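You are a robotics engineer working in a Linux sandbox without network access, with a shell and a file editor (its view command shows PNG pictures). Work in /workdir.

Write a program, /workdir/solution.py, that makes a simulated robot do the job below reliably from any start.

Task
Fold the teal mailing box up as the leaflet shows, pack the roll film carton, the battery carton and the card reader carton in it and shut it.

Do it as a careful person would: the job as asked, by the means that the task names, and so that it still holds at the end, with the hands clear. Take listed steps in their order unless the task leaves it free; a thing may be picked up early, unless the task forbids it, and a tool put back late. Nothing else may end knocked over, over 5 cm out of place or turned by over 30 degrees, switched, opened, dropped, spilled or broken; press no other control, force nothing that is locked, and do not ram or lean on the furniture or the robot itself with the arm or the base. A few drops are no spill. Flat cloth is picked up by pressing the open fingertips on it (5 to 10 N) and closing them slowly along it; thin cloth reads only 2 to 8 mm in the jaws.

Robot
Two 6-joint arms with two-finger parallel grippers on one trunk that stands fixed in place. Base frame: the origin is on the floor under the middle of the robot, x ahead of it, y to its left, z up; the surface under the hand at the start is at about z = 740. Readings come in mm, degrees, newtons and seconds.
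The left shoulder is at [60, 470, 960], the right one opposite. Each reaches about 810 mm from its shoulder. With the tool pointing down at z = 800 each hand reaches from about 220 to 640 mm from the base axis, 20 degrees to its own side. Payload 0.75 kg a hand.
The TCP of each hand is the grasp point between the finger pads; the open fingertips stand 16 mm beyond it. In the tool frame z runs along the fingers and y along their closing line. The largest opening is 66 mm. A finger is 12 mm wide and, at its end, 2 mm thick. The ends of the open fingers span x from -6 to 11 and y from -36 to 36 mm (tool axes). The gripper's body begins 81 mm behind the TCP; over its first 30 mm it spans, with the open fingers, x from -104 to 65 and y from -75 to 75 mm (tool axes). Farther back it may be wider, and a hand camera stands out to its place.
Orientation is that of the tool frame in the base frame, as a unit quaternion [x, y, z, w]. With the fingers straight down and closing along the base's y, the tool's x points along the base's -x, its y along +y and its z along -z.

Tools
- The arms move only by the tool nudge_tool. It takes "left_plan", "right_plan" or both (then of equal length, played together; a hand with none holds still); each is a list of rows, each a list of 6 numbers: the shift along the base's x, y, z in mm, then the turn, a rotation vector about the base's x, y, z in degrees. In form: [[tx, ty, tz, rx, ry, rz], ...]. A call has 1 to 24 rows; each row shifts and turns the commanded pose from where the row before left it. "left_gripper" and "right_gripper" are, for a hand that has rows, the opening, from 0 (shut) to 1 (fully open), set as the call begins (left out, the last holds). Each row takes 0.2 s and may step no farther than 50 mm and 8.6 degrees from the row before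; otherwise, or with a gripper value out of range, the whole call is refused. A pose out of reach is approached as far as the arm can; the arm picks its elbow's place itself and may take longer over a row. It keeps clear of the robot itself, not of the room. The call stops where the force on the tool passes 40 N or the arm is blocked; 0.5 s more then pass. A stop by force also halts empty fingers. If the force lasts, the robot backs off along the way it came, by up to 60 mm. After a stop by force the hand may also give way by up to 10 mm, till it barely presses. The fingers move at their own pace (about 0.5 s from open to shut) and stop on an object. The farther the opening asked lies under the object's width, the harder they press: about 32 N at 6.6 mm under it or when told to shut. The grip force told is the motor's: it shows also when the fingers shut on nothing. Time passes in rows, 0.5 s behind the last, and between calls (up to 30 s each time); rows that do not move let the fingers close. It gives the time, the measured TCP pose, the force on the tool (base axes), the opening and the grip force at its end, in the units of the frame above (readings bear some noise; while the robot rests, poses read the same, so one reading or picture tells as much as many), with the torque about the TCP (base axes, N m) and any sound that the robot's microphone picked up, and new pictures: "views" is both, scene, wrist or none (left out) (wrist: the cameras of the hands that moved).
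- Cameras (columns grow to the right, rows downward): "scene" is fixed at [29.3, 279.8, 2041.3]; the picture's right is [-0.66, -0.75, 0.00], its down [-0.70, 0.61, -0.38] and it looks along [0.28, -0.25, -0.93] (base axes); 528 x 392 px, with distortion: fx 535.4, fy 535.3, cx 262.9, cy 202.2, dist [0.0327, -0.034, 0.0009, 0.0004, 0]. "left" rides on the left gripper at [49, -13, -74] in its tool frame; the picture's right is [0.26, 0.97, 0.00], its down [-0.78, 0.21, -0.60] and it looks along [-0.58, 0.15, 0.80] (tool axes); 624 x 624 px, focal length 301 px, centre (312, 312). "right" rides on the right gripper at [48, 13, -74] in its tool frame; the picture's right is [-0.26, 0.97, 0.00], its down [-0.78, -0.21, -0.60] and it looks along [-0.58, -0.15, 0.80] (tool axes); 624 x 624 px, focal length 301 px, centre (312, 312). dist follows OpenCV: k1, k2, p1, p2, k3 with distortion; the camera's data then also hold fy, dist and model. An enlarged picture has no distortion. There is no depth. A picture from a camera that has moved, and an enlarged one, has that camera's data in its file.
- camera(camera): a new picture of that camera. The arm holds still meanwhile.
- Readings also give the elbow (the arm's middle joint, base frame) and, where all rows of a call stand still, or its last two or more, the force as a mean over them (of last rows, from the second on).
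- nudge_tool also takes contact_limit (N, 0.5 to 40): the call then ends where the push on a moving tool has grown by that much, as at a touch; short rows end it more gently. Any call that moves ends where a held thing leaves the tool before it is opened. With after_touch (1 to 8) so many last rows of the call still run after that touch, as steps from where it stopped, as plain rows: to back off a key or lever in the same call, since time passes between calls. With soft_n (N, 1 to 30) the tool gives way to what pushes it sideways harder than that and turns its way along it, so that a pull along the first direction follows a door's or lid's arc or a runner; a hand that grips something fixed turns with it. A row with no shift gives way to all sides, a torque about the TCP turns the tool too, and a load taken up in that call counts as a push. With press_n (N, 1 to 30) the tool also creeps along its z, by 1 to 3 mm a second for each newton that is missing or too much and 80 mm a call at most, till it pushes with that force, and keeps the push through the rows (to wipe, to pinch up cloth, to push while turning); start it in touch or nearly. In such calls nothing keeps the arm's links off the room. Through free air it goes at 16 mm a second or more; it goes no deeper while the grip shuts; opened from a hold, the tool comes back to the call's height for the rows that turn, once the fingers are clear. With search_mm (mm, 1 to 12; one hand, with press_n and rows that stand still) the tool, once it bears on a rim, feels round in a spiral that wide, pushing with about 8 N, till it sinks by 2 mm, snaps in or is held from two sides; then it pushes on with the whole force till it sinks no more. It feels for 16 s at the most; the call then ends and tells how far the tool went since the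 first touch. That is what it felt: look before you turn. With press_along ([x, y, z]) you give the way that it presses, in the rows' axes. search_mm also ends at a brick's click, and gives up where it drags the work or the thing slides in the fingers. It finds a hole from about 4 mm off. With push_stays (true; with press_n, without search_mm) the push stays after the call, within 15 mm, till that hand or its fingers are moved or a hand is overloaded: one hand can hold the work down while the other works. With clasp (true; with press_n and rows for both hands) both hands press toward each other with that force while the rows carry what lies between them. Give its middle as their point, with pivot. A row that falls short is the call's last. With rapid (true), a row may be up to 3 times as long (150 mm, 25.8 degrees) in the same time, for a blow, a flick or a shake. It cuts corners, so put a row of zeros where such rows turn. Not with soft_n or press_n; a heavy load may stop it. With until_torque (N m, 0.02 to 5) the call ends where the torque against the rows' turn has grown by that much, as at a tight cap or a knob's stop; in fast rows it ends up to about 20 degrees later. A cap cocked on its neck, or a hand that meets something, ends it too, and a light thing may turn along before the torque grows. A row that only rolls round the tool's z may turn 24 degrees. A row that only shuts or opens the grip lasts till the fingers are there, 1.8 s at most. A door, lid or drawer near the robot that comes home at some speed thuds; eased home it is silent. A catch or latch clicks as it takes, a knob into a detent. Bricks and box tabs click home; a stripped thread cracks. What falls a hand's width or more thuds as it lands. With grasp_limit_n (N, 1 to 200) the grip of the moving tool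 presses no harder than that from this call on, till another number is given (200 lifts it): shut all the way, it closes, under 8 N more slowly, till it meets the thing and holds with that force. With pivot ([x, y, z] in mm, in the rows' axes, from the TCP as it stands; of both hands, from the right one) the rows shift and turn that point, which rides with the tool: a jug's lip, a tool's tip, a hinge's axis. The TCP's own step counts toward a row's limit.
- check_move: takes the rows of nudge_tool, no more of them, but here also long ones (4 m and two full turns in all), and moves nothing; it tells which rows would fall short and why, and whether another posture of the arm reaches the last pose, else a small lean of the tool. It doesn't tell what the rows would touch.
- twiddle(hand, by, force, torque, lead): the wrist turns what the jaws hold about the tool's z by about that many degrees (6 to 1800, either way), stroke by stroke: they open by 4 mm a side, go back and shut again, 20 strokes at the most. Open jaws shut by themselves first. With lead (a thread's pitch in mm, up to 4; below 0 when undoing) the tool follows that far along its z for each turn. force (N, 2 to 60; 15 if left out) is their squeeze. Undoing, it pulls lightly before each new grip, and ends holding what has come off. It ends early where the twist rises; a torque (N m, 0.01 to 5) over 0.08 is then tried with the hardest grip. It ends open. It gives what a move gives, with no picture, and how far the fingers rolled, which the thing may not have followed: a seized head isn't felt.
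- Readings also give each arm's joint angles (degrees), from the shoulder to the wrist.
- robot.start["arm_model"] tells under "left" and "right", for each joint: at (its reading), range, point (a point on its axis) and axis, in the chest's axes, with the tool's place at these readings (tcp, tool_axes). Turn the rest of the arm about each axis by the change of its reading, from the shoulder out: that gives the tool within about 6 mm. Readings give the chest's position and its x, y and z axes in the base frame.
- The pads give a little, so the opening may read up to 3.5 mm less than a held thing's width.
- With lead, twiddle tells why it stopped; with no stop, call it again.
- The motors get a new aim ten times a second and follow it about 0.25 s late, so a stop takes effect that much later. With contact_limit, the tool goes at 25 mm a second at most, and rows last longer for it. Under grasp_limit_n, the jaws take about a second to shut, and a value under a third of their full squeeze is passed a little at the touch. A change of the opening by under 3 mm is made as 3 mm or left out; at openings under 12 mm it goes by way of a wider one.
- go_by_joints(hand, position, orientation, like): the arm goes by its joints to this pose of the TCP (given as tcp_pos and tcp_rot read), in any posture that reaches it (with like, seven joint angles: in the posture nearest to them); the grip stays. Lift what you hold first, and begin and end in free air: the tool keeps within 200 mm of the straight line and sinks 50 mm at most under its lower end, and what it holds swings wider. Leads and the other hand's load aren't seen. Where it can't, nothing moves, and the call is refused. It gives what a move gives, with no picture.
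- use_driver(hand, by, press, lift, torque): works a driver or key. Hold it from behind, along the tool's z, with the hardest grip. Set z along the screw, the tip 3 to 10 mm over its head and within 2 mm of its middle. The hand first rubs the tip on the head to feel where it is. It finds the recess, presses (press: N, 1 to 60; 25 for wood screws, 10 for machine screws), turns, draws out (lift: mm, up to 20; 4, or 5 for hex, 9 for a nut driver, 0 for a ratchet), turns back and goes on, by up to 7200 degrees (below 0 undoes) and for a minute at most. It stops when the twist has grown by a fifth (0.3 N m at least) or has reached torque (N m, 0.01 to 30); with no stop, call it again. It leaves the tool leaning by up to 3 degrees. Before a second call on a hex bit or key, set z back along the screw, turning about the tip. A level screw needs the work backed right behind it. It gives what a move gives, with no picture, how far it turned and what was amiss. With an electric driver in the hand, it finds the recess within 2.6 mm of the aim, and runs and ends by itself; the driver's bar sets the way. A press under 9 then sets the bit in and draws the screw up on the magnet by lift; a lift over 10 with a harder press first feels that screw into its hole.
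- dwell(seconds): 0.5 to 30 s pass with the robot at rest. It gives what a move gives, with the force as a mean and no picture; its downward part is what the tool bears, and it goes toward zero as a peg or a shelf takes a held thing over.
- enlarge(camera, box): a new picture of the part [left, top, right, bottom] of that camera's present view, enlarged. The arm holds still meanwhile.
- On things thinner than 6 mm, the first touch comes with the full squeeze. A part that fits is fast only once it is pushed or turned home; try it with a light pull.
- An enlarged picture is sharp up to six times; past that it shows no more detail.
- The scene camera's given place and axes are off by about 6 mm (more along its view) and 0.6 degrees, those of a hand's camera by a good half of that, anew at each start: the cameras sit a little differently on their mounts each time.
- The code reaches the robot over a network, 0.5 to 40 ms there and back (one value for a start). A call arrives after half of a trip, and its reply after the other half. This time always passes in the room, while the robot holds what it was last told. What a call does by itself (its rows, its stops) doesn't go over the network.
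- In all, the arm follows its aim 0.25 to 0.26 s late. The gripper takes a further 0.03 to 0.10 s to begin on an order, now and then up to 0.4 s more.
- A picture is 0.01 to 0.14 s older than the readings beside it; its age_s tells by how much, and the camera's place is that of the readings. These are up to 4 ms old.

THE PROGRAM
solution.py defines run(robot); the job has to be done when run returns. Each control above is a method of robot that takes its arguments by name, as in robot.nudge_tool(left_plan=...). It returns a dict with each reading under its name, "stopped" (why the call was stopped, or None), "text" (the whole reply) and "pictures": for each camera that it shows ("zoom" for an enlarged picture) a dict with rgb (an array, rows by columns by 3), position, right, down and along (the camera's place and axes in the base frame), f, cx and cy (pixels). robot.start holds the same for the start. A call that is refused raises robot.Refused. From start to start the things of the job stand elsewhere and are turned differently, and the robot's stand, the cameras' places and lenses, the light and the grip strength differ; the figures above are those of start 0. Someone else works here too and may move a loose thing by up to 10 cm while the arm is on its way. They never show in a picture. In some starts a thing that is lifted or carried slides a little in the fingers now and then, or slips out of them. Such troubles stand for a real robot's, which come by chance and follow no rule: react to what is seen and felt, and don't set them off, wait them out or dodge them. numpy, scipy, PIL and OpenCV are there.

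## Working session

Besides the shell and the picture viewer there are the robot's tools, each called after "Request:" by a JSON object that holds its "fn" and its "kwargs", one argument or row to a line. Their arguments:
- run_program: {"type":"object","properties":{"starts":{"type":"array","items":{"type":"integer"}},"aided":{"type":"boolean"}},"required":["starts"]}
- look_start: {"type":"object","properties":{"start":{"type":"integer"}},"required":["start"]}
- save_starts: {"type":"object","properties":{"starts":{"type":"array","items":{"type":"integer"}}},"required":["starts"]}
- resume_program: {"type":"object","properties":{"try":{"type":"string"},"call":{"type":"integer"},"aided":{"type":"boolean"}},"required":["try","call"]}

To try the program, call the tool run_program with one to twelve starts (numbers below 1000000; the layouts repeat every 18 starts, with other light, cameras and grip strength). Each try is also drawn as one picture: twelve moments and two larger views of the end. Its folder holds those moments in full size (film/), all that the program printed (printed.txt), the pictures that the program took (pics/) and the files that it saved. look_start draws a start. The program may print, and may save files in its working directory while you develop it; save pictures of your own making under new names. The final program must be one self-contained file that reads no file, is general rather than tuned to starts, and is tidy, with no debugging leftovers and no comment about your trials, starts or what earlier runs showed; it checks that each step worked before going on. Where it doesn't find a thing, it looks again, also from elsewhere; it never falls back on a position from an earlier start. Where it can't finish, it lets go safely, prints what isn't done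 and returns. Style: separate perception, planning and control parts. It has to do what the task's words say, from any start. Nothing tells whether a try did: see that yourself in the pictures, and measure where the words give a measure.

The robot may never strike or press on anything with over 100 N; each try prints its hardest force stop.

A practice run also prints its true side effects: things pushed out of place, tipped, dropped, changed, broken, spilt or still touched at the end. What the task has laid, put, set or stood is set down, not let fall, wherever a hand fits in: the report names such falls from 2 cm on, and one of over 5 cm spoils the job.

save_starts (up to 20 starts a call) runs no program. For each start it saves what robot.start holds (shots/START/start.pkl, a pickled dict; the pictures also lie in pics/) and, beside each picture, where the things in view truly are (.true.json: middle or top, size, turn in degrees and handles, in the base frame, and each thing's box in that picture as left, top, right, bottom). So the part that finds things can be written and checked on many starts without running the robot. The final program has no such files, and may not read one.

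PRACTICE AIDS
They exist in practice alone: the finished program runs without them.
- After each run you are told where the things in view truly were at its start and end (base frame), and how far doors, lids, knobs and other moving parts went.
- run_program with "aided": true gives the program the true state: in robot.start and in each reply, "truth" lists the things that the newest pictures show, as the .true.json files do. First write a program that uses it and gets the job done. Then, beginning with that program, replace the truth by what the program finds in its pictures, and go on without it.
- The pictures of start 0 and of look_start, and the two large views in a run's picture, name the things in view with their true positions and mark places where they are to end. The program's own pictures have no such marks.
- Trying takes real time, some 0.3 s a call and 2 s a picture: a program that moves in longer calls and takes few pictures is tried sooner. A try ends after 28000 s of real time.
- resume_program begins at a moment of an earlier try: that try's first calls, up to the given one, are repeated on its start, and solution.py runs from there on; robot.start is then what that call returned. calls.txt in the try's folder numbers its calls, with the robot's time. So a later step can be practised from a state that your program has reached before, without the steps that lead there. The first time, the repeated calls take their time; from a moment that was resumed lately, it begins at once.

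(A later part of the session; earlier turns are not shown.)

```bash
cd /workdir && cat dev/g_rig.py dev/i_hands.py
```

```text
class Trouble(Exception):
    """A step could not be done."""


NO_PUSH = np.zeros(3)


class Mark:
    """A pose that the tool is to pass, the force (N) it is to push with there, the speed (mm/s) of the way
    and, if the fingers are to move, their opening (mm) for the way."""

    def __init__(self, tool, push=NO_PUSH, speed=150.0, opening=None):
        self.tool, self.push, self.speed, self.opening = tool, np.asarray(push, float), speed, opening

    def seen_from(self, frame):
        return Mark(frame @ self.tool, frame[:3, :3] @ self.push, self.speed, self.opening)


class Arm:
    """One arm's state. Its paths list, for each row of 0.2 s, the true joint angles and the tool's push."""

    SAG = vec(0, 0.203, 0.088, 0.705, 0.6, 0)
    REST = vec(0, 0.147, 0.086, 0, 0, 0)
    FRICTION = vec(0.138, 0.57, 0.076, 0.106, 0.238, 0.168)
    LOAD_FRICTION = vec(0, 0.084, 0.102, 0, 0, 0)
    GIVE = vec(0.25, 0.21, 0.14, 0.8, 0.48, 2.0)

    def __init__(self, hand):
        self.hand = hand
        self.told = Kinematics(hand)
        self.model = ArmModel(hand)
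        self.readings = self.sent = self.wanted = None
        self.heading, self.strain, self.adrift = np.ones(6), np.zeros(6), True
        self.opening, self.asked_opening, self.force, self.push = 66.0, 66.0, 0.0, NO_PUSH

    def update(self, reply):
        q = np.delete(reply[self.hand + "_joint angles"], 2)
        told = pose(reply[self.hand + "_tcp_pos"], Rotation.from_quat(reply[self.hand + "_tcp_rot"]).as_matrix())
        finer = self.told.solve(told, q)
        self.readings = (finer + q) / 2 if finer is not None and np.abs(finer - q).max() < 0.5 else q
        self.opening, self.force = reply[self.hand + "_opening"], np.linalg.norm(reply[self.hand + "_force"])

    def reset(self):
        """After a stop the robot aims at about where it is."""
        self.wanted, self.strain, self.heading, self.adrift = self.readings, np.zeros(6), np.zeros(6), True
        self.sent = self.command(self.joints, NO_PUSH)

    @property
    def pinching(self):
        return self.opening > self.asked_opening + 1.2

    @property
    def stance(self):
        return self.aim, self.push

    @property
    def kin(self):
        return self.model.kin

    @property
    def joints(self):
        return self.readings + self.model.offset

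    @property
    def aim(self):
        return self.wanted + self.model.offset

    @property
    def tool(self):
        return self.kin.forward(self.joints)

    @property
    def aimed_tool(self):
        return self.kin.forward(self.aim)

    def strain_of(self, joints, push):
        return self.GIVE * (push @ self.kin.jacobian(joints)[:3]) / 1000

    def command(self, joints, push):
        """The joint command that brings the soft joints to these angles, against weight and friction,
        while the tool pushes with this force."""
        wanted = joints - self.model.offset
        strain = self.strain_of(joints, push)
        step = wanted + strain - self.wanted - self.strain
        self.heading = np.where(np.abs(step) > 0.004, np.sign(step), self.heading)
        self.wanted, self.strain, self.push = wanted, strain, push
        load = self.told.weight_torques(wanted)
        drag = self.FRICTION + self.LOAD_FRICTION * np.abs(load)
        return wanted + strain - self.SAG * load - self.REST + self.heading * drag

    def rows(self, path):
        rows = []
        for joints, push in path:
            command = self.command(joints, push)
            a, b = self.told.forward(self.sent), self.told.forward(command)
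            row = np.r_[b[:3, 3] - a[:3, 3], rotvec(b[:3, :3] @ a[:3, :3].T)]
            excess = max(np.linalg.norm(row[:3]) / 49.5, np.linalg.norm(row[3:]) / 8.5)
            if excess > 1:
                row /= excess
                command = self.told.solve(pose(a[:3, 3] + row[:3], turn(row[3:]) @ a[:3, :3]), command)
            rows.append(row.tolist())
            self.sent = command
        return rows

    def line(self, marks, start=None):
        """A path along straight lines through these marks."""
        q, push = start or self.stance
        a, path = self.kin.forward(q), []
        for mark in marks:
            b = mark.tool
            steps = max(np.linalg.norm(b[:3, 3] - a[:3, 3]) / (0.2 * mark.speed), np.linalg.norm(mark.push - push) / 13,
                        np.linalg.norm(rotvec(b[:3, :3] @ a[:3, :3].T)) / min(6.0, 2.0 + 0.04 * mark.speed), 0.5)
            steps = int(np.ceil(steps - 0.05))
            for s in np.arange(1, steps + 1) / steps:
                q = self.kin.solve(blend(a, b, s), q)
                if self.kin.margin(q) < 1:
                    raise Trouble(f"the {self.hand} hand can't reach {b[:3, 3].round()}")
                path.append((q, push + s * (mark.push - push)))
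            a, push = b, mark.push
        return path

    def swing(self, goal, start=None):
        """A path that is straight in the joints."""
        start = self.aim if start is None else start
        poses = [self.kin.forward(start + s * (goal - start)) for s in np.linspace(0, 1, 13)]
        steps = max(max(np.linalg.norm(b[:3, 3] - a[:3, 3]) / 36, np.linalg.norm(rotvec(b @ inverse(a))) / 7)
                    for a, b in zip(poses, poses[1:])) * 12
        steps = int(max(steps, np.abs(goal - start).max() / 10)) + 1
        return [(start + (goal - start) * (i + 1) / steps, NO_PUSH) for i in range(steps)]


class Rig:
    """Talks to the robot."""

    def __init__(self, robot):
        self.robot = robot
        self.arms = {hand: Arm(hand) for hand in HANDS}
        self.note(robot.start)

    def note(self, reply):
        self.reply = reply
        for arm in self.arms.values():
            if arm.hand + "_tcp_pos" in reply:
                arm.update(reply)
        return reply

    def call(self, name, **arguments):
        return self.note(getattr(self.robot, name)(**arguments))

    def jump(self, hand, joints):
        """Goes by the joints, which also makes the commanded pose known."""
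        arm = self.arms[hand]
        arm.wanted = arm.readings
        command = arm.command(joints, NO_PUSH)
        goal = arm.told.forward(command)
        self.call("go_by_joints", hand=hand, position=goal[:3, 3].tolist(),
                  orientation=Rotation.from_matrix(goal[:3, :3]).as_quat().tolist(),
                  like=np.insert(command, 2, 0).tolist())
        arm.sent, arm.adrift = command, False

    def play(self, paths, openings=None, rest=0, carrying=False, **options):
        """Plays the hands' paths together, with the fingers set to these openings (mm) as they begin."""
        openings = openings or {}
        paths = {hand: list(paths.get(hand) or [self.arms[hand].stance]) for hand in {**paths, **openings}}
        length, first = max(map(len, paths.values())) + rest, 0
        while first < length:
            arguments = dict(options)
            for hand, path in paths.items():
                path += [path[-1]] * (length - len(path))
                arguments[hand + "_plan"] = self.arms[hand].rows(path[first:first + 24])
                if hand in openings:
                    self.arms[hand].asked_opening = min(openings[hand], 66.0)
                    arguments[hand + "_gripper"] = self.arms[hand].asked_opening / 66.0
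            reply = self.call("nudge_tool", **arguments)
            reason = reply["stopped"] or ("a pose was out of reach" if "short by" in reply["text"] else None)
            if not reason:
                first += 24
                continue
            for hand, arm in self.arms.items():
                paths.setdefault(hand, [arm.stance])
                arm.reset()
            if carrying or "left the tool" not in reason:
                raise Trouble("a move was cut short: " + reason)
            first += int(re.search(r"row (\d+)", reason + " row 1").group(1))

    def picture(self, camera):
        return Picture(self.call("camera", camera=camera)["pictures"][camera])

    def close_up(self, camera_pose, points):
        """The scene camera's enlarged picture of these points."""
        whole = self.robot.start["pictures"]["scene"]
        height, width = whole["rgb"].shape[:2]
        p = apply(inverse(camera_pose), points)
        pixels = p[:, :2] / p[:, 2:] * whole["f"] + (whole["cx"], whole["cy"])
        low = np.clip(pixels.min(0) - 6, 0, (width - 40, height - 40))
        high = np.clip(pixels.max(0) + 6, low + 40, (width, height))
        return Picture(self.call("enlarge", camera="scene", box=[int(v) for v in (*low, *high)])["pictures"]["zoom"])


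class World:
    """What is known of the box: its pose, its creases' angles, which of them have been bent, and the cartons in it
    (in its frame). `far` tells how far ahead the table is known to be free."""

    def __init__(self):
        self.box, self.far = flat_pose(0, 0, 0, TABLE_Z), Room.FAR
        self.angles, self.creased, self.packed = dict.fromkeys(CREASES, 0.0), set(), {}

    def expect(self, **angles):
        self.angles.update(angles)
        self.creased.update(angles)

    def corners(self, margin=0.0):
        points = np.concatenate([apply(self.box @ m, np.c_[PANELS[name][3], np.zeros(len(PANELS[name][3]))])
                                 for name, m in panel_poses(self.angles).items()])
        return np.concatenate([points + margin * vec(x, y, 0) for x in (-1, 1) for y in (-1, 1)])

    def room(self):
        return Room(self.box, self.angles, self.far, [carton.seen_from(self.box) for carton in self.packed.values()])


def other(hand):
    return HANDS[1 - HANDS.index(hand)]


class Hands:
    """Chooses strokes for the two hands and moves the hands along them."""

    def __init__(self, rig, world):
        self.rig, self.world, self.arms = rig, world, rig.arms
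        eye = vec(*rig.robot.start["pictures"]["scene"]["position"])
        self.parked = {hand: parking(arm, eye) for hand, arm in self.arms.items()}

    def team(self, work, *helps):
        """The working hand, its stroke, and the other hand's stroke for each of its jobs. Each argument gives
        the strokes that an arm has to choose from."""
        best, box, room = (-np.inf,), self.world.box, self.world.room()
        for hand, arm in self.arms.items():
            helper = self.arms[other(hand)]
            choices = rated(arm, work(arm), box, room)
            if choices:
                worth, *strokes = best_team(choices, *(rated(helper, job(helper), box, room) for job in helps))
                best = max(best, (worth, hand, *strokes), key=lambda choice: choice[0])
        if best[0] == -np.inf:
            raise Trouble("the hands find no way to share the work")
        return best[1:]

    def beside(self, hand, strokes, busy=Stroke(0), *runs):
        """The best of these strokes for one hand while the other stays where it is or goes on with its stroke."""
        partner, box = self.arms[other(hand)], self.world.box
        tools = [partner.tool] + [mark.tool for mark in busy.marks(box, *runs)]
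        staying = ENOUGH, Stroke(0), swept(tools, round(partner.opening))
        stroke = best_pair([staying], rated(self.arms[hand], strokes, box, self.world.room()))[2]
        if stroke is None:
            raise Trouble(f"there is no room for the {hand} hand")
        return stroke

    def holding(self, spots):
        return lambda arm: holds(arm, self.world.box, spots)

    def travel(self, hand, tool, opening):
        arm = self.arms[hand]
        if arm.adrift:
            self.rig.jump(hand, arm.aim)
        self.rig.play({hand: route(arm, tool, opening, self.world.room(), self.arms[other(hand)])}, {hand: opening})

    def reach(self, hand, stroke):
        """Brings a hand through free air to where a stroke begins."""
        self.travel(hand, stroke.marks(self.world.box)[0].tool, stroke.opening)

    def move(self, hand, *marks, **options):
        self.rig.play({hand: self.arms[hand].line(marks)}, **options)

    def perform(self, hand, stroke, *runs, **options):
        for opening, marks in groupby(stroke.marks(self.world.box, *runs), lambda mark: mark.opening):
            self.move(hand, *marks, openings=None if opening is None else {hand: opening}, **options)

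    def lean_on(self, hand, force, rest=2, **options):
        """The hand stays where it is aimed and pushes with this force, given in the box's frame."""
        self.move(hand, Mark(self.arms[hand].aimed_tool, self.world.box[:3, :3] @ force), rest=rest, **options)

    def press_harder(self, hand, by=8.0, reading=30.0):
        """Presses down harder, but only till the force reads so much: the robot stops at 40 N."""
        arm = self.arms[hand]
        self.move(hand, Mark(arm.aimed_tool, arm.push - np.clip(reading - arm.force, 0, by) * EZ))

    def rise(self, *hands, by=50):
        """Stops pushing and lifts the hands; an arm that is stretched far draws in as it rises."""
        paths = {}
        for hand in hands:
            arm = self.arms[hand]
            here = arm.aimed_tool
            here[:2, 3] = arm.tool[:2, 3]
            inward = unit(arm.kin.shoulder - here[:3, 3]) * (1, 1, 0)
            tops = [pose(by * (EZ + share * inward)) @ here for share in (0, 0.3, 0.8)]
            top = next((top for top in tops if arm.kin.margin(arm.kin.solve(top, arm.aim)) > 2), here)
            paths[hand] = arm.line([Mark(here), Mark(top)])
        self.rig.play(paths)

    def let_go(self):
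        """Frees both hands from whatever they pinch or press."""
        openings = {hand: arm.opening + 22 for hand, arm in self.arms.items() if arm.pinching}
        if openings:
            self.rig.play({}, openings, rest=2, grasp_limit_n=200)
        self.rise(*HANDS, by=60)

    def withdraw(self):
        """Takes both hands away to their own sides."""
        paths = {}
        for hand, arm in self.arms.items():
            if arm.adrift:
                self.rig.jump(hand, arm.aim)
            if np.abs(arm.aim - self.parked[hand]).max() > 3:
                paths[hand] = route(arm, arm.kin.forward(self.parked[hand]), 0, self.world.room(), None, forced=True)
        if paths:
            self.rig.play(paths)
```

```bash
cd /workdir && sed -n 380,716p dev/h_plan.py
```

```text
                     pinch=[rocked(-3, width + 3, 5, 0, press, opening=0)] * 7,
                     lift=[rocked(highest * share, width + 2, 6, 0, press, speed=30) for share in (0.07, 0.2, 0.4, 0.6, 0.8, 1)]
                     + [rocked(highest - 5, width + 1, 3, 0, 4, speed=30)],
                     back=[rocked(highest - 10, span, 5, 5, opening=span)] * 2 + [rocked(15, span, 0, 14, opening=span)])


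def folds(angles, name, deepest, opening=64):
    """Strokes in which the outer finger's inner face gets behind a panel's raised edge, takes it all the way and
    lets it come back."""
    frame, first = crease_frame(angles, name), max(angles[name] - 5, 11)
    for cost, along, axes, side, _ in across_crease(name):
        axes = frame[:3, :3] @ turn(EX * -11) @ axes

        def behind(angle, beyond=0.0, depth=9.0):
            slant = min(angle + 17, 90)
            radius = WIDTHS[name] + beyond - depth * sind(slant)
            point = on_arc(frame, angle, radius, along, -CARD / 2 - depth * cosd(slant))
            return placed(point, axes, lowest_tip(axes, opening, side))

        yield Stroke(opening, cost,
                     fold=[Mark(behind(first, 9 * (first < 30)), speed=80), Mark(behind(first + 1), speed=60)]
                     + [Mark(behind(a), 5 * normal_at(frame, a) - 3 * radial_at(frame, a), 80)
                        for a in np.linspace(first + 9, deepest, max(int(deepest - first) // 12, 2))]
                     + [Mark(behind(deepest), -18 * EZ)] * 2 * (deepest > 160),
                     ease=[Mark(behind(a)) for a in np.arange(deepest - 18, 0.59 * deepest - 35, -18)])


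FRONT = ("front", "top", "inner")


def on_inner_wall(front, top, inner, radius, along=0.0):
    """A point on the outer face of the inner wall with the three creases at these angles, and the way into that face."""
    m = panel_poses(dict(front=front, top=top, inner=inner))["inner"]
    return apply(m, (along, PANELS["inner"][1][1] - radius, 0)), m[:3, 2]


def front_lifts(angles, highest=64):
    """Strokes that take the inner wall by its faces and raise the front wall with it."""
    first, top, inner = (angles[name] for name in FRONT)
    rests = 0.59 * (highest - 16)
    for along, lean, flip in product((0, 25, -25), (0, 12, -12, 24, -24), (1, -1)):
        def at(front, bend=0.0, radius=27, **more):
            point, into = on_inner_wall(front, top, inner + bend, radius, along)
            tilt = np.clip(90 - front - top - inner - bend, -8, 26)
            axes = turn(EX * tilt) @ turn(EY * lean) @ facing(-EZ, flip * EX)
            return Mark(placed(point + into * CARD / 2, axes), speed=80, **more)

        bends = np.interp(np.linspace(0, 1, 7), (0, 0.3, 1), (0, 8, 40 - top - inner))
        yield Stroke(36, abs(along) / 25 + abs(lean) / 12, moves=FRONT,
                     grip=[at(first, radius=70), at(first)] + [at(first, opening=0)] * 3,
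                     lift=[at(front, bend) for front, bend in zip(np.linspace(first, highest, 7), bends)] + [at(rests + 3)],
                     ease=[at(rests + 3, opening=36)] * 2 + [at(rests + 3, radius=70, opening=36)])


def inner_creasings(angles):
    """Strokes that crease the inner wall alone. The flank of the shut fingers bears on its raised end and swings
    it up while pushing hard toward the front wall, which keeps the strip between the two flat."""
    hinge = vec(0, PANELS["top"][1][1], CARD / 2)
    resting = on_inner_wall(*(angles[name] for name in FRONT), WIDTHS["inner"])[0]
    for lean, flip, last_tilt in product((0, 12, -12, 24, -24), (1, -1), (15, 8, 0)):
        def at(end, force=NO_PUSH, tilt=0.0):
            axes = turn(EX * -tilt) @ turn(EY * lean) @ facing(-EZ, flip * EX)
            return Mark(touching(axes, end, EY, 14), force, 50)

        def bearing_on(top, inner, force):
            end, into = on_inner_wall(0, top, inner, WIDTHS["inner"])
            return at(end, force * unit(hinge - end) + min(6, top / 3) * into, last_tilt * inner / 90)

        start = np.maximum(resting, (0, -np.inf, 19))
        yield Stroke(0, abs(lean) / 24 + (15 - last_tilt) / 4,
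                     press=[at(start - 12 * EY), at(start), at(start, 8 * unit(hinge - start)), bearing_on(12, 8, 16)],
                     fold=[bearing_on(15, inner, force) for inner, force in
                           ((12, 25), (22, 25), (35, 22), (48, 18), (60, 15), (72, 13), (84, 12))],
                     ease=[at(on_inner_wall(0, 15, 84, WIDTHS["inner"])[0], tilt=last_tilt), at(on_inner_wall(0, 5, 30, 62)[0] + 12 * EZ)])


def rolls(angles, along):
    """Strokes in which one finger stands the front wall up and tips the inner wall over the ears (`tip`), and later
    rolls it down while the other finger comes down outside the front wall, till the two pinch the walls together."""
    low, end = (on_inner_wall(*(angles[name] for name in FRONT), radius)[0] for radius in (22, 55))
    first, radius = np.degrees(np.arctan2(low[2], -71.5 - low[1])), np.hypot(low[2], 71.5 + low[1])
    for lean, tilt in product((0, 12, -12, 24, -24), (15, 24)):
        def at(y, z, push=(0, 0), opening=64):
            axes = turn(EX * (4 + (tilt - 4) * opening / 64)) @ turn(EY * lean * opening / 64) @ np.diag([-1.0, 1, -1])
            return Mark(placed((along, y, z), axes, lowest_tip(axes, max(opening, 9))), (0, *push), 70, opening)

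        arc = [at(-71.5 - r * cosd(a), 1.5 + r * sind(a), (4 * sind(a), 4 * cosd(a)))
               for a, r in zip(np.linspace(min(first, 110), 119, 7), np.linspace(max(radius, 70), 77, 7))]
        yield Stroke(64, abs(lean) / 12 + (tilt > 20), shared=["tip"],
                     tip=[at(min(low[1], end[1]) - 16, max(low[2], 64 * sind(tilt) + 8)), *arc, at(-32, 65, (0, -5))],
                     roll=[at(-25, 57, (1, -6)), at(-24, 44, (0, -7)), at(-29, 31, (-2, -6), 54), at(-36, 22, (-2, -4), 42),
                           at(-47, 20, opening=29)],
                     pinch=[at(-63, 20, opening=0)] * 3,
                     ease=[at(-48, 20, opening=40), at(-42, 45, opening=50), at(-40, 80, opening=50)])


def strip_presses(force=17):
    """Strokes that press on the strip on top of the double front wall, the fingers' ends across it."""
    for along, lean, yaw, flip in product((-66, 66, -55, 55), (10, 20, 30, 40), (0, 25, -25), (1, -1)):
        axes = turn(EZ * yaw) @ turn(EY * lean * np.sign(along)) @ facing(-EZ, flip * EY)
        over, on = (placed((along, -68, z), axes) for z in (74, 60))
        yield Stroke(0, lean / 20 + abs(yaw) / 25 + (abs(along) > 60),
                     press=[Mark(over), Mark(on, speed=40), Mark(on, -force * EZ)])


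def touching(axes, point, normal, depth):
    """The tool pose in which the shut fingers, `depth` mm behind their end, push on a point along a normal."""
    section = finger_section(0, depth)
    middle = section.mean(0)
    return placed(point - normal * ((section - middle) @ axes.T @ normal).max(), axes, middle)


def natural_axes(arm, box, point, leans, rolls=(90, -90, 0, 180), swings=(0, 25)):
    """Tool axes, in the box's frame, that suit an arm at a point of the box, each with its lean."""
    for swing, lean, roll in product(swings, leans, rolls):
        if lean or not swing:
            yield box[:3, :3].T @ leaning(bearing(arm, apply(box, point)) + swing * arm.kin.sign, lean, roll), lean


def ear_pushes(arm, box, angles, name):
    """Strokes that swing an ear round its crease, far enough to stay, and let it come back. They push low and
    far out on the ear, since a push elsewhere tips the side wall instead. Once the side wall is held, the ear is
    pressed flat on it: it has to stay square, or the back wall would jam under it."""
    frame = crease_frame(angles, name)
    upward = np.sign(PANELS[name][3][0, 0] * PANELS[name][2][0])
    first, deepest, squeeze = (angles[name], 174, 11) if is_locked(angles) else (angles[name], 145, 0)
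    for axes, lean in natural_axes(arm, box, on_arc(frame, 0, 0, 110 * upward), (10, 20, 30, 40), range(0, 360, 45),
                                   (-50, -25, 0, 25, 50, 75)):
        def at(angle, lift=-CARD / 2, force=0.0):
            normal = unit(normal_at(frame, angle) * (1, 1, 0))
            point = on_arc(frame, angle, np.interp(angle, (30, 90), (55, 44)), 109 * upward)
            return Mark(touching(axes, point + lift * normal, normal, 6), force * normal, 80)

        def at_upper_edge(angle):
            upper = apply(inverse(frame @ pose(rotation=turn(EX * angle))) @ at(angle).tool, finger_section(0, 34))
            return upper[:, 1].min(), upper[:, 2].max()

        lever, overhang = at_upper_edge(first)
        if (lever > 38 or first > 45) and overhang < 30:
            yield Stroke(0, max(52 - lever, 0) / 2 * (first < 45) + max(overhang - 15, 0) / 2
                         + max(at_upper_edge(deepest)[1], 0) * squeeze / 20, moves=[name],
                         fold=[at(first, -max(overhang, 0) - 13)] + [at(a) for a in np.linspace(first, deepest, 11)]
                         + [at(deepest, force=squeeze)] * 2 * (squeeze > 0),
                         ease=[at(a) for a in np.arange(deepest - 25, 0.59 * deepest - 50, -22)])


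def side_pushes(arm, box, angles, name, deepest=102, places=(0,)):
    """Strokes that push a side wall upright by its upper edge and let it come back."""
    frame = crease_frame(angles, name)
    inward = -frame[:3, 1]
    for rank, place in enumerate(places):
        for axes, lean in natural_axes(arm, box, on_arc(frame, 90, 53), (0, 10, 20, 30, 40), range(0, 360, 45), (0, 25, 50)):
            def at(angle, lift=-CARD / 2):
                return Mark(touching(axes, on_arc(frame, angle, 53) + lift * inward + place * EY, inward, 22), speed=80)

            overhang = max(0.0, -axes[:, 2] @ inward)
            yield Stroke(0, 2 * rank + lean / 10 + 30 * overhang,
                         fold=[at(angles[name], -14), at(angles[name]), at(80), at(deepest)], ease=[at(60)])


def ear_presses(angles, name):
    """Strokes that pinch an ear and press it down on the base, which stands its side wall upright."""
    side = PANELS[name][0]
    x, y = np.sign(PANELS[name][3][0])

    def spot(angle):
        return apply(panel_poses({**angles, side: angle})[name], (x * 120, y * 116, CARD / 2))

    across = unit(panel_poses({**angles, side: 85})[name][:3, 2] * (1, 1, 0))
    across *= np.sign(across[1])
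    for lean, tilt, flip in product((0, 14, -14, 28, -28), (0, 10), (1, -1)):
        along = np.cross(across, EZ)
        axes = turn(along * -tilt) @ turn(across * lean) @ np.stack([-flip * along, flip * across, -EZ], 1)
        start = spot(angles[side])
        yield Stroke(26, abs(lean) / 14 + tilt / 5,
                     grip=[Mark(placed(start + 28 * EZ, axes)), Mark(placed(start, axes), speed=80)]
                     + [Mark(placed(start, axes), opening=0)] * 3,
                     press=[Mark(placed(spot(a), axes), -force * EZ, 60) for a, force in ((82, 6), (93, 11), (93, 11))],
                     ease=[Mark(placed(spot(86), axes), speed=60), Mark(placed(spot(86), axes), opening=26)])


PACKING = {"roll film": (0, 39, 0), "battery": (-31, -15, 90), "card reader": (31, -15, 90)}
HOLD = vec(73, 53)
HOVER = 78.0


def is_packed(carton):
    """Whether a carton, given in the box's frame, lies where it leaves room for the wings and the flap."""
    return (np.abs(carton.corners()[:, :2] - (0, 1.7)) < HOLD + 3).all()


def packing_places(carton, packed):
    """Free places for a carton in the box's frame, the planned one first."""
    x, y, yaw = PACKING[carton.name]
    taken = Room(pose(-1000 * EZ), {}, cartons=packed)
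    rim = block(*[(-side / 2, side / 2) for side in carton.size[:2]], (5, 5), 6)
    free = []
    for dx, dy, turned in sorted(product(range(-96, 97, 6), range(-84, 85, 6), (0, 90)), key=np.linalg.norm):
        place = flat_pose(x + dx, y + dy, yaw + turned, CARD)
        points = apply(place, rim)
        if (np.abs(points[:, :2] - (0, 1.7)) < HOLD).all() and taken.to_card(points) > 4 \
                and all(np.linalg.norm(place[:3, 3] - other[:3, 3]) > 10 for other in free):
            free.append(place)
            yield place


def carton_grips():
    """Tool poses, in a carton's frame, that grip it across its width, the best liked first."""
    for cost, lean, tilt in sorted((abs(lean) / 10 + abs(tilt) / 3, lean, tilt) for lean, tilt
                                   in product((0, 12, -12, 24, -24, 34, -34), (0, 5, -5, 10, -10))):
        for flip in (1, -1):
            yield cost, placed((0, 0, 5), turn(EX * tilt) @ turn(EY * lean) @ facing(-EZ, flip * EX), (-1, 0, 16))


def onto_carton(place, grip, opening):
    """A stroke, in the base frame, that lowers the hand to its grip on a carton at this place."""
    return Stroke(opening, touches=(), lower=[Mark(pose(z * EZ) @ place @ grip, speed=100) for z in (HOVER, 0)])


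def best_carry(arm, carton, goal, room):
    """The grip with which the arm can best take a carton to a place in the base frame.
    Gives its worth, the grip, and the carton's pose there."""
    def margin(place, grip, spare):
        found = rated(arm, [onto_carton(place, grip, min(carton.size[1] + spare, 66))], np.eye(4), room)
        return found[0][0] if found else -np.inf

    best = -np.inf,
    for cost, grip in carton_grips():
        if ENOUGH - cost <= best[0]:
            break
        taking = margin(carton.place, grip, 24)
        for place in (goal, goal @ flat_pose(0, 0, 180)) if taking - cost > best[0] else ():
            best = max(best, (min(taking, margin(place, grip, 9)) - cost, grip, place), key=lambda choice: choice[0])
    return best


COVER = ("back", "lid", "flap", "wingL", "wingR")
LID_CREASE, FLAP_CREASE = PANELS["lid"][1][1], PANELS["flap"][1][1]


def lid_lifts(angles):
    """Strokes that take the flap by its faces and raise the back wall and the lid with it."""
    for lean, flip, highest in product((0, 15, -15, 30, -30), (1, -1), (80, 70)):
        def at(back, flap, radius=22, **more):
            m = panel_poses(dict(back=back, flap=flap))["flap"]
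            axes = m[:3, :3] @ turn(EZ * lean) @ facing(-EY, flip * EX)
            return Mark(placed(apply(m, (0, FLAP_CREASE + radius, CARD / 2)), axes), speed=120, **more)

        back, flap = angles["back"] + 0.7 * angles["lid"], angles["flap"] + 0.3 * angles["lid"]
        rests = 0.59 * (highest - 16)
        yield Stroke(36, abs(lean) / 15 + (80 - highest) / 3, moves=COVER,
                     grip=[at(back, flap, 65), at(back, flap)] + [at(back, flap, opening=0)] * 3,
                     lift=[at(a, np.interp(a, (0, 45, 80), (flap, 55, 42))) for a in np.linspace(back, highest, 8)[1:]]
                     + [at(a, 50) for a in np.linspace(highest, rests, 4)[1:]],
                     ease=[at(rests, 50, opening=36)] * 2 + [at(rests, 50, 65, opening=36)])


SHUT_FINGERS = np.concatenate([finger_section(0, back) for back in range(0, 50, 2)])


def against(m, axes, y, end):
    """The tool pose in which the shut fingers touch the outer face of a panel (pose m) that ends at `end`,
    their tip at `y`."""
    tool = placed(apply(m, (0, y, 0)), axes)
    points = apply(inverse(m) @ tool, SHUT_FINGERS)
    return pose(-points[points[:, 1] <= end, 2].max() * m[:3, 2]) @ tool


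HANDED_OVER = dict(back=90, lid=44)


def lid_pushes(angles):
    """Strokes that push the lid over from behind till the wings are between the side walls, and later back the
    box up by its back wall."""
    for lean, swing, roll in product((30, 38), (0, 20, -20), (0, 90, 180, -90)):
        axes = leaning(swing - 90, lean, roll)

        def at(back, lid, radius, force=0.0, clear=0.0):
            m = panel_poses(dict(back=back, lid=lid))["lid"]
            return Mark(pose(clear * EY) @ against(m, axes, LID_CREASE + radius, FLAP_CREASE + 1), force * m[:3, 2], 120)

        back, lid, last = angles["back"], angles["lid"], HANDED_OVER["lid"]
        behind = against(panel_poses(dict(back=88))["back"], axes, LID_CREASE - 10, LID_CREASE + 1)
        yield Stroke(0, abs(swing) / 20 + (roll != 0), moves=COVER,
                     lift=[at(back, lid, 108, clear=45), at(back, lid, 108)]
                     + [at(a, lid, 108, 2) for a in np.linspace(back, 91, 6)[1:]],
                     fold=[at(91, a, 105, 3) for a in np.linspace(lid, last, 6)[1:]],
                     prop=[at(91, last, 105, clear=30), Mark(pose((0, 25, 20)) @ behind), Mark(pose(15 * EY) @ behind),
                           Mark(behind, speed=60)],
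                     brace=[Mark(behind, -3 * EY)],
                     ease=[Mark(pose(15 * EY) @ behind), Mark(pose((0, 25, 20)) @ behind)])


def flap_pushes(angles, force=20, span=50):
    """Strokes that first hold the box by its front wall and then take the lid over. With the jaws astride the
    flap's crease, one finger steers the flap in behind the front wall and the other brings the lid down."""
    over_box = Room(np.eye(4), {**angles, **HANDED_OVER})
    for lean, sideways, side in product((38, 46), (0, 12, -12), (1, -1)):
        def tilted(by):
            return turn(EX * by) @ turn(EY * sideways) @ np.diag([-side, side, -1.0])

        def on_flap(lid, flap, least=3, radius=30, clear=0.0):
            m = panel_poses(dict(back=89, lid=lid, flap=flap))["flap"]
            axes = tilted(max(np.degrees(np.arcsin(radius * sind(flap) / span)) + lid - 91, least))
            push = np.interp(flap, (angles["flap"], 105), (0, 4.5)) * m[:3, 2] - 2 * EZ * (least < 4)
            return Mark(placed(apply(m, (0, FLAP_CREASE + radius, -clear)), axes, lowest_tip(axes, span, -side)), push, 60, span)

        def on_lid(lid, tilt, force):
            m, axes = panel_poses(dict(back=89, lid=lid))["lid"], tilted(tilt)
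            return Mark(placed(apply(m, (0, FLAP_CREASE - 44, 0)), axes, lowest_tip(axes, 64, side)), -force * EZ, 60, 64)

        over, on = (placed((0, -68, z), tilted(lean), lowest_tip(tilted(lean))) for z in (72, 57.5))
        flap = angles["flap"]
        if over_box.to_card(hand_points(on, 0), set(PANELS) - set(COVER)) > 7:
            yield Stroke(0, abs(sideways) / 12, moves=COVER, shared=["press", "take"],
                         press=[Mark(over), Mark(on, speed=40), Mark(on, force * vec(0, 0.3, -1))],
                         take=[Mark(on), Mark(pose((0, -35, 20)) @ on), Mark(pose((0, -35, 115)) @ on),
                               on_flap(44, flap, lean, clear=16), on_flap(44, flap, lean), on_flap(53, flap + 14, lean)],
                         fold=[on_flap(54, flap + 16), on_flap(57, 80), on_flap(60, 92), on_flap(63, 101), on_flap(66, 105)],
                         tuck=[on_flap(71, 104), on_flap(76, 101)],
                         shut=[on_lid(77, 6, 6), on_lid(80, 0, 8), on_lid(86, 0, 10), on_lid(91, 3, 12), on_lid(91, 3, 22)],
                         ease=[on_lid(91, 3, 0), on_lid(85, 0, 0), on_lid(75, 0, 0)])


def lid_presses(angles):
    """Strokes that press the lid down near its flap."""
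    for lean, swing, roll in product((10, 20, 30), (0, 25, -25), (0, 90, 180, -90)):
        axes = leaning(swing + 90, lean, roll)

        def at(lid, force=0.0):
            m = panel_poses(dict(back=88, lid=lid))["lid"]
            return Mark(against(m, axes, FLAP_CREASE - 16, FLAP_CREASE), -force * EZ, 50)

        first = min(angles["lid"] + angles["back"] - 88, 88)
        yield Stroke(0, abs(swing) / 25 + lean / 20, moves=COVER,
                     press=[at(first - 10), at(first), at((first + 92) / 2, 6), at(92, 9), at(92, 20)],
                     ease=[at(92), at(86), at(78)])
```

```bash
cd /workdir && cat dev/j_eyes.py dev/z_dev.py mk.sh lg.sh cl.sh; cat dev/b_kin.py | head -75
```

```text
class Eyes:
    """Takes pictures and keeps the knowledge of the world up to date."""

    def __init__(self, rig, hands, world):
        self.rig, self.hands, self.world, self.arms = rig, hands, world, rig.arms
        self.scene = Picture(rig.robot.start["pictures"]["scene"]).told_pose

    def scene_view(self, points):
        return self.rig.close_up(self.scene, points), self.scene

    def hand_view(self, hand):
        arm = self.arms[hand]
        return self.rig.picture(hand), arm.model.camera(arm.readings)

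    def view_from_above(self, hand, point, height):
        self.hands.withdraw()
        self.hands.travel(hand, overlook(self.arms[hand], point, height), 66)
        return self.hand_view(hand)

    def sight_blank(self, hand):
        """Views the flat blank from many postures of one arm."""
        arm, box = self.arms[hand], self.world.box
        errors, sightings = np.eye(4), []
        for q in survey_postures(arm, box):
            self.rig.play({hand: arm.swing(q)}, {hand: 66}, rest=2, views="wrist")
            guess = arm.model.camera(arm.readings)
            fit = Fit(Picture(self.rig.reply["pictures"][hand]), guess @ errors, box, {},
                      spread_of(camera=(8, 4))).run((40, 30, 16, 8, 4))
            if fit.share() > 0.7:
                errors = inverse(guess) @ fit.state()[0]
                sightings.append((hand, arm.readings, inverse(box) @ fit.state()[0], fit.spread()[:6, :6]))
        self.rig.play({hand: arm.swing(self.hands.parked[hand])})
        return sightings

    def survey(self):
        """Finds the flat blank and, with it as a target, how the arms and the cameras truly stand."""
        world = self.world
        for hand in HANDS:
            self.rig.jump(hand, self.hands.parked[hand])
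        for attempt in range(4):
            view = (self.rig.picture("scene"), self.scene) if attempt < 2 else \
                self.view_from_above(HANDS[attempt % 2], vec(400, 100, TABLE_Z), 300)
            world.box = search_box(*view, [world.angles], TABLE_Z, range(0, 360, 4))[1]
            self.hands.withdraw()
            picture, _ = self.scene_view(world.corners(25))
            overview = Fit(picture, self.scene, world.box, {}, spread_of(camera=(6, 0.6), box=(6, 2))).run((24, 12, 6, 4))
            if overview.share() < 0.6:
                continue
            camera, world.box, _ = overview.state()
            sightings = [self.sight_blank(hand) for hand in HANDS]
            if min(map(len, sightings)) < 4 or astray(self.scene_view(world.corners(25))[0], *overview.state()) > 0.15:
                continue
            models, box = calibrate(sum(sightings, []), world.box)
            for hand, arm in self.arms.items():
                arm.model = models[hand]
            guess, world.box = box @ inverse(world.box) @ camera, box
            self.scene = Fit(picture, guess, box, {}, spread_of(camera=(6, 0.6))).run((6, 4)).state()[0]
            world.far = max(world.far, world.corners()[:, 0].max() - 30)
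            return
        raise Trouble("the flat blank isn't found")

    def fits(self, doubtful):
        """Fits of the box, each from a wider search or from another place than the one before."""
        world = self.world
        shapes, yaws = [world.angles], yaw_of(world.box) + np.arange(-60, 61, 4)
        if "back" in world.creased:
            shapes += [{**world.angles, **guess, "flap": 53.0} for guess in COVER_GUESSES]
            yaws = yaw_of(world.box) + np.arange(-24, 25, 6)

        def searched(view):
            return search_box(*view, shapes, world.box[2, 3], yaws)[::-1]

        def fitted(view, sureness, box, angles):
            return best_fit(*view, sureness, box, angles, world.creased, doubtful)

        yield fitted(self.scene_view(world.corners(30)), (0.1, 0.01), world.box, world.angles)
        world.box, world.angles = searched((self.rig.picture("scene"), self.scene))
        yield fitted(self.scene_view(world.corners(30)), (0.1, 0.01), world.box, world.angles)
        for hand in HANDS:
            view = self.view_from_above(hand, world.corners().mean(0) * (1, 1, 0) + TABLE_Z * EZ, 290)
            yield fitted(view, (0.5, 0.15), *searched(view))

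    def look(self, *doubtful):
        """Finds how the box stands now; the doubtful creases may stand at any angle."""
        self.hands.withdraw()
        world, best = self.world, (-np.inf, None)
        for fit in self.fits(doubtful):
            best = max(best, (fit.share() - 2 * astray(fit.picture, *fit.state()), fit), key=lambda entry: entry[0])
            if best[0] > 0.45:
                break
        if best[0] < 0.1:
            raise Trouble("the box isn't seen clearly")
        _, box, world.angles = best[1].state()
        world.box = flat_pose(*box[:2, 3], yaw_of(box), world.box[2, 3])

    def confirm(self):
        """Makes sure that the box still lies where it was seen."""
        world = self.world
        if astray(*self.scene_view(world.corners(30)), world.box, world.angles) > 0.3:
            raise Trouble("the box has been moved")

    def find(self, name, anyhow, shunned):
        """Finds a carton on the table; `anyhow` if it may have fallen. It isn't at the shunned places."""
        table = self.world.box[2, 3]
        low, high = vec(210, -480), vec(690, 260 if anyhow else 80)
        found = []
        for point in (None, (400, -300, table), (540, -200, table), (380, -80, table)):
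            view = self.scene_view(block(*zip(low, high), (table, table), 200)) if point is None else \
                self.view_from_above("right", vec(*point), 240)
            found.append(find_carton(*view, name, low, high, [table + BOARD], anyhow, shunned))
            if found[-1].clearness > 0.42:
                break
        return max(found, key=lambda carton: carton.clearness)

    def find_below(self, hand, carton, levels):
        """The carton as the hand's camera sees it near where it is expected; None if it doesn't show."""
        middle = carton.place[:2, 3]
        seen = find_carton(*self.hand_view(hand), carton.name, middle - 45, middle + 45, levels,
                           turned_over=carton.size[2] != CARTONS[carton.name][2])
        return seen if seen.clearness > 0.4 else None

    def find_in_hand(self, hand, carton, grip):
        """The tool's pose in the frame of the carton that it holds, which may have slid along the fingers."""
        picture, _ = self.hand_view(hand)
        camera = grip @ self.arms[hand].model.mount
        colour = carton_colour(picture, carton.name, picture.f / np.linalg.norm(camera[:3, 3]))
        seen = max((fit_carton(picture, camera, colour, carton.name, carton.size, 0.0, vec(x, 0, 0)) for x in (-10, 0, 10)),
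                   key=lambda seen: seen.clearness)
        sure = seen.clearness > 0.4 and abs(seen.place[0, 3]) < 20
        return pose((-seen.place[0, 3], 0, 0)) @ grip if sure else grip
import pickle,time,base64,os,traceback,builtins
np.set_printoptions(precision=1,suppress=True,linewidth=220)
LOG=open('log.txt','w'); CALLS=[]; JOB=[None]; BASE=[0]; TRUTH={}; T0=time.time()
def log(*a): builtins.print(*a,file=LOG,flush=True)
def print(*a): builtins.print(*a); log('PRINT',*a)
SHORT={'left side':'sideL','right side':'sideR','left front ear':'earFL','right front ear':'earFR','left back ear':'earBL','right back ear':'earBR','front wall':'front','wall top':'top','inner wall':'inner','back wall':'back','lid':'lid','lid flap':'flap','left lid wing':'wingL','right lid wing':'wingR'}
def truth(): return {t['name'].replace('teal mailing box','').strip():t for t in JOB[0].rig.reply.get('truth',[])}
def tstr():
    T=truth()
    s=('T '+' '.join('%.0f'%v for v in (*T['']['centre'][:2],T['']['yaw']))+(f"/{T['']['tilt']}" if T['']['tilt'] else '') if '' in T else 'T')
    return s+' '+' '.join(f"{SHORT[n]}={t['now']:.0f}" for n,t in sorted(T.items()) if n in SHORT and abs(t['now'])>1.5)
def ncall(): return len(CALLS)+BASE[0]
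def astr(a): return ' '.join(f'{k}={v:.0f}' for k,v in a.items() if abs(v)>2)
def tipstr(h):
    job=JOB[0]; a=job.arms[h]; B=job.world.box; p=apply(inverse(B)@a.tool,(3,0,16)); w=apply(inverse(B)@a.aimed_tool,(3,0,16))
    f=lambda v:' '.join('%.0f'%x for x in v)
    return f"{h[0].upper()}[{f(p)}] e[{f(p-w)}] F[{f(vec(*job.rig.reply[h+'_force'])@B[:3,:3])}] o{a.opening:.1f}"
TAG=['']; NOW=[0]
_call=Rig.call
def call(self,name,**kw):
    r=_call(self,name,**kw); NOW[0]=r.get('t',NOW[0])
    CALLS.append((name,kw,{k:(v if k!='pictures' else {c:{a:(b if a!='rgb' else cv2.imencode('.png',b)[1]) for a,b in p.items()} for c,p in v.items()}) for k,v in r.items()},{h:(a.sent,a.wanted,a.heading,a.model.errors) for h,a in self.arms.items()}))
    if name in('nudge_tool','go_by_joints','dwell') and not os.environ.get('DRY'):
        for l in r['text'].split('\n'):
            if not l.startswith(('stops so far','t:','left_','right_','chest','left joints','right joints')): log(f'  #{ncall()} !!',l[:160])
        if name=='nudge_tool' and TAG[0] not in('travel','withdraw','survey','rise'): log(f'  #{ncall()}',TAG[0],*[tipstr(h) for h in HANDS if h+'_plan' in kw],tstr())
    return r
Rig.call=call
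def tagged(cls,name,label=None):
    f=getattr(cls,name)
    def g(self,*a,**k):
        old=TAG[0]; TAG[0]=label(*a) if label else name
        try: return f(self,*a,**k)
        finally: TAG[0]=old
    setattr(cls,name,g)
for n in('travel','withdraw','rise','lean_on','press_harder'): tagged(Hands,n)
tagged(Eyes,'survey'); tagged(Hands,'perform',lambda h,s,*r:'+'.join(r or s.runs))
for n in('pick','put','drag','roll_front'): tagged(Job,n)
def after(owner,name,note):
    f=owner[name] if isinstance(owner,dict) else getattr(owner,name)
    def g(*a,**k):
        r=f(*a,**k); note(r,*a); return r
    owner.__setitem__(name,g) if isinstance(owner,dict) else setattr(owner,name,g)
def show(fit,*a):
    c,b,an=fit.state(); os.makedirs('fits',exist_ok=True)
    log(f'  #{ncall()} fit {fit.share():.2f} as {astray(fit.picture,c,b,an):.2f} box',b[:2,3],round(yaw_of(b),1),astr(an),'|',tstr())
    cv2.imwrite(f'fits/{ncall():03d}.jpg',draw_fit(fit)); pickle.dump((a[1:],CALLS[-1][2].get('pictures')),open(f'fits/{ncall():03d}.pkl','wb'))
def cstr(c,*a):
    if c is None: return log(f'  #{ncall()} carton None')
    t=truth().get(c.name+' carton'); log(f'  #{ncall()} carton',c.name,c.place[:3,3],round(yaw_of(c.place),1),c.size[1],'c%.2f'%c.clearness,'| T',t and (t['centre'],t['yaw'],t.get('tilt')))
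G=globals()
after(G,'best_fit',show); after(G,'find_carton',cstr); after(Eyes,'find_in_hand',lambda r,s,h,c,g:log('  in hand',r[:3,3]-g[:3,3],truth().get(c.name+' carton',{}).get('tilt')))
after(G,'best_team',lambda r,*a:log('  worth %.1f'%r[0]) if r[0]>-np.inf else None)
after(G,'calibrate',lambda r,s,b:log('  calib',len(s),r[1][:3,3],round(yaw_of(r[1]),1),tstr()))
after(G,'astray',lambda r,*a:log(f'  #{ncall()} astray %.2f'%r) if r>0.15 else None)
_attempt=Job.attempt
def attempt(self,what,action,*things):
    checkpoint(self,ncall()); log(f"== #{ncall()} t={NOW[0]:.0f} real={time.time()-T0:.0f}",what,self.tries[what],*[(t[:2,3],round(yaw_of(t))) for t in things if not isinstance(t,str)])
    if STOP and STOP(self,what): raise SystemExit
    return _attempt(self,what,action,*things)
Job.attempt=attempt; STOP=None
def checkpoint(job,name):
    os.makedirs('ck',exist_ok=True); w=dict(job.world.__dict__); w['packed']={k:c.__dict__ for k,c in w['packed'].items()}
    scene=dict(job.rig.robot.start['pictures']['scene']); scene['rgb']=np.zeros(scene['rgb'].shape[:2]+(0,),'u1')
    arms={h:{**{k:v for k,v in a.__dict__.items() if k not in('model','told')},'errors':a.model.errors} for h,a in job.arms.items()}
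    pickle.dump(dict(n=ncall(),world=w,arms=arms,scene=scene,cam=job.eyes.scene,tries=dict(job.tries),parked=job.hands.parked),open(f'ck/{name:03d}.pkl','wb'))
def restore(robot,blob):
    st=pickle.loads(base64.b64decode(blob)); BASE[0]=st['n']; robot.start.setdefault('pictures',{})['scene']=st['scene']
    job=Job.__new__(Job); job.rig=Rig.__new__(Rig); job.rig.robot=robot; job.arms=job.rig.arms={h:Arm(h) for h in HANDS}; job.rig.reply=robot.start
    job.world=World(); job.world.__dict__.update(st['world']); job.world.packed={k:Carton(**c) for k,c in job.world.packed.items()}
    job.hands=Hands(job.rig,job.world); job.hands.parked=st['parked']
    job.eyes=Eyes.__new__(Eyes); job.eyes.__dict__.update(rig=job.rig,hands=job.hands,world=job.world,arms=job.arms,scene=st['cam'],survey=lambda:None)
    job.tries=Counter({k:min(v,1) for k,v in st['tries'].items()} if KEEP else {}); job.shunned=[]
    for h,a in st['arms'].items(): job.arms[h].model=ArmModel(h,a.pop('errors')); job.arms[h].__dict__.update(a)
    return job
KEEP=False
_run=run; _Job=Job
def run(robot):
    job=JOB[0]=restore(robot,BLOB) if 'BLOB' in G else _Job(robot)
    G['Job']=lambda r:job
    try: main(job) if 'main' in G else _run(robot)
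    except SystemExit: pass
    except Exception: log(traceback.format_exc()); builtins.print('CRASH')
    finally: pickle.dump(CALLS,open('log.pkl','wb')); log('end real s',round(time.time()-T0),'t',NOW[0],dict(job.tries))
#!/bin/bash
# usage: mk.sh [extra.py|-] [checkpoint.pkl]   (dev build)
cd /workdir/dev; cat [a-y]_*.py viz.py z_dev.py > ../solution.py
if [ -n "$1" ] && [ "$1" != - ]; then cat "$1" >> ../solution.py; fi
if [ -n "$2" ]; then echo "BLOB='$(base64 -w0 /workdir/runs/$2)'" >> ../solution.py; fi
python3 -m py_compile ../solution.py
#!/bin/bash
# lg.sh RUN 'start pattern' nlines
awk -v pat="$2" '$0 ~ pat {p=1} p' runs/$1/log.txt | grep -v -e "stops so far" -e " drag " | sed -e 's/(the readings.*//' -e 's/ real=[0-9]*//' | cut -c1-${4:-200} | head -${3:-40}
#!/bin/bash
sed -e 's/earB.=7[0-9] \?//g' -e 's/earF.=7[0-9] \?//g' -e 's/side.=\(6[5-9]\|7[0-2]\) \?//g' -e 's/grip+press+ease/earpress/' -e 's/ (the readings.*//'
class Kinematics:
    """Six joints with a spherical wrist; angles in degrees."""

    UPPER = vec(59.5, 0, 300)
    FOREARM = 300.0
    HAND = 199.75
    LOW = vec(-175, -104, 2, -175, -105, -175)
    HIGH = vec(175, 70, 178, 175, 126, 175)

    def __init__(self, hand):
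        self.sign = -1.0 if hand == "left" else 1.0
        self.shoulder = vec(60, -470 * self.sign, 960)

    def chain(self, q):
        """Tool pose, and a point and the direction of each joint's axis."""
        local = (self.sign * EZ, EY, EY, self.sign * EZ, EY, self.sign * EZ)
        links = (0 * EZ, self.UPPER, self.FOREARM * EZ, 0 * EZ, 0 * EZ, self.HAND * EZ)
        p, r, points, axes = self.shoulder, np.eye(3), [], []
        for angle, axis, link in zip(q, local, links):
            points.append(p)
            axes.append(r @ axis)
            r = r @ turn(axis * angle)
            p = p + r @ link
        return pose(p, r), np.array(points), np.array(axes)

    def forward(self, q):
        return self.chain(q)[0]

    def jacobian(self, q):
        """Tool shift (mm) and turn (rad) per radian of each joint."""
        tool, points, axes = self.chain(q)
        return np.vstack([np.cross(axes, tool[:3, 3] - points).T, axes.T])

    def solve(self, tool, near):
        """Joint angles for a tool pose, nearest to `near`; None if out of reach."""
        w = tool[:3, 3] - self.HAND * tool[:3, 2] - self.shoulder
        upper, reach = np.linalg.norm(self.UPPER), np.linalg.norm(w)
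        c = (reach ** 2 - upper ** 2 - self.FOREARM ** 2) / (2 * upper * self.FOREARM)
        if abs(c) > 0.995:
            return None
        bend, heading = np.arccos(c), np.arctan2(w[1], w[0])
        lean = np.arctan2(np.hypot(w[0], w[1]), w[2]) - np.arctan2(
            self.FOREARM * np.sin(bend), upper + self.FOREARM * c)
        crook = np.arctan2(self.UPPER[0], self.UPPER[2])
        arm = np.degrees([self.sign * heading, lean - crook, bend + crook])
        m = (turn(EZ * np.degrees(heading)) @ turn(EY * (arm[1] + arm[2]))).T @ tool[:3, :3]
        found = []
        for flip in (1, -1):
            wrist = np.degrees([self.sign * np.arctan2(flip * m[1, 2], flip * m[0, 2]),
                                flip * np.arccos(np.clip(m[2, 2], -1, 1)),
                                self.sign * np.arctan2(flip * m[2, 1], -flip * m[2, 0])])
            found.append(np.r_[arm, near[3:] + wrap(wrist - near[3:])])
        return min(found, key=lambda q: np.abs(q - near).sum())

    def weight_torques(self, q):
        """The torques (N m) that the arm's own weight puts on its joints."""
        tool, points, axes = self.chain(q)
        masses = (((points[1] + points[2]) / 2, 0.8, 2), ((points[2] + points[3]) / 2, 0.55, 3),
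                  (apply(tool, (-12, 0, -110)), 0.75, 6))
        torques = np.zeros(6)
        for centre, mass, joints in masses:
            moments = np.cross(centre - points[:joints], (0, 0, -9.81e-3 * mass))
            torques[:joints] += (moments * axes[:joints]).sum(1)
        return torques

    def margin(self, q):
        """Degrees left to the nearest joint limit."""
        return -1.0 if q is None else min((q - self.LOW).min(), (self.HIGH - q).min())
```

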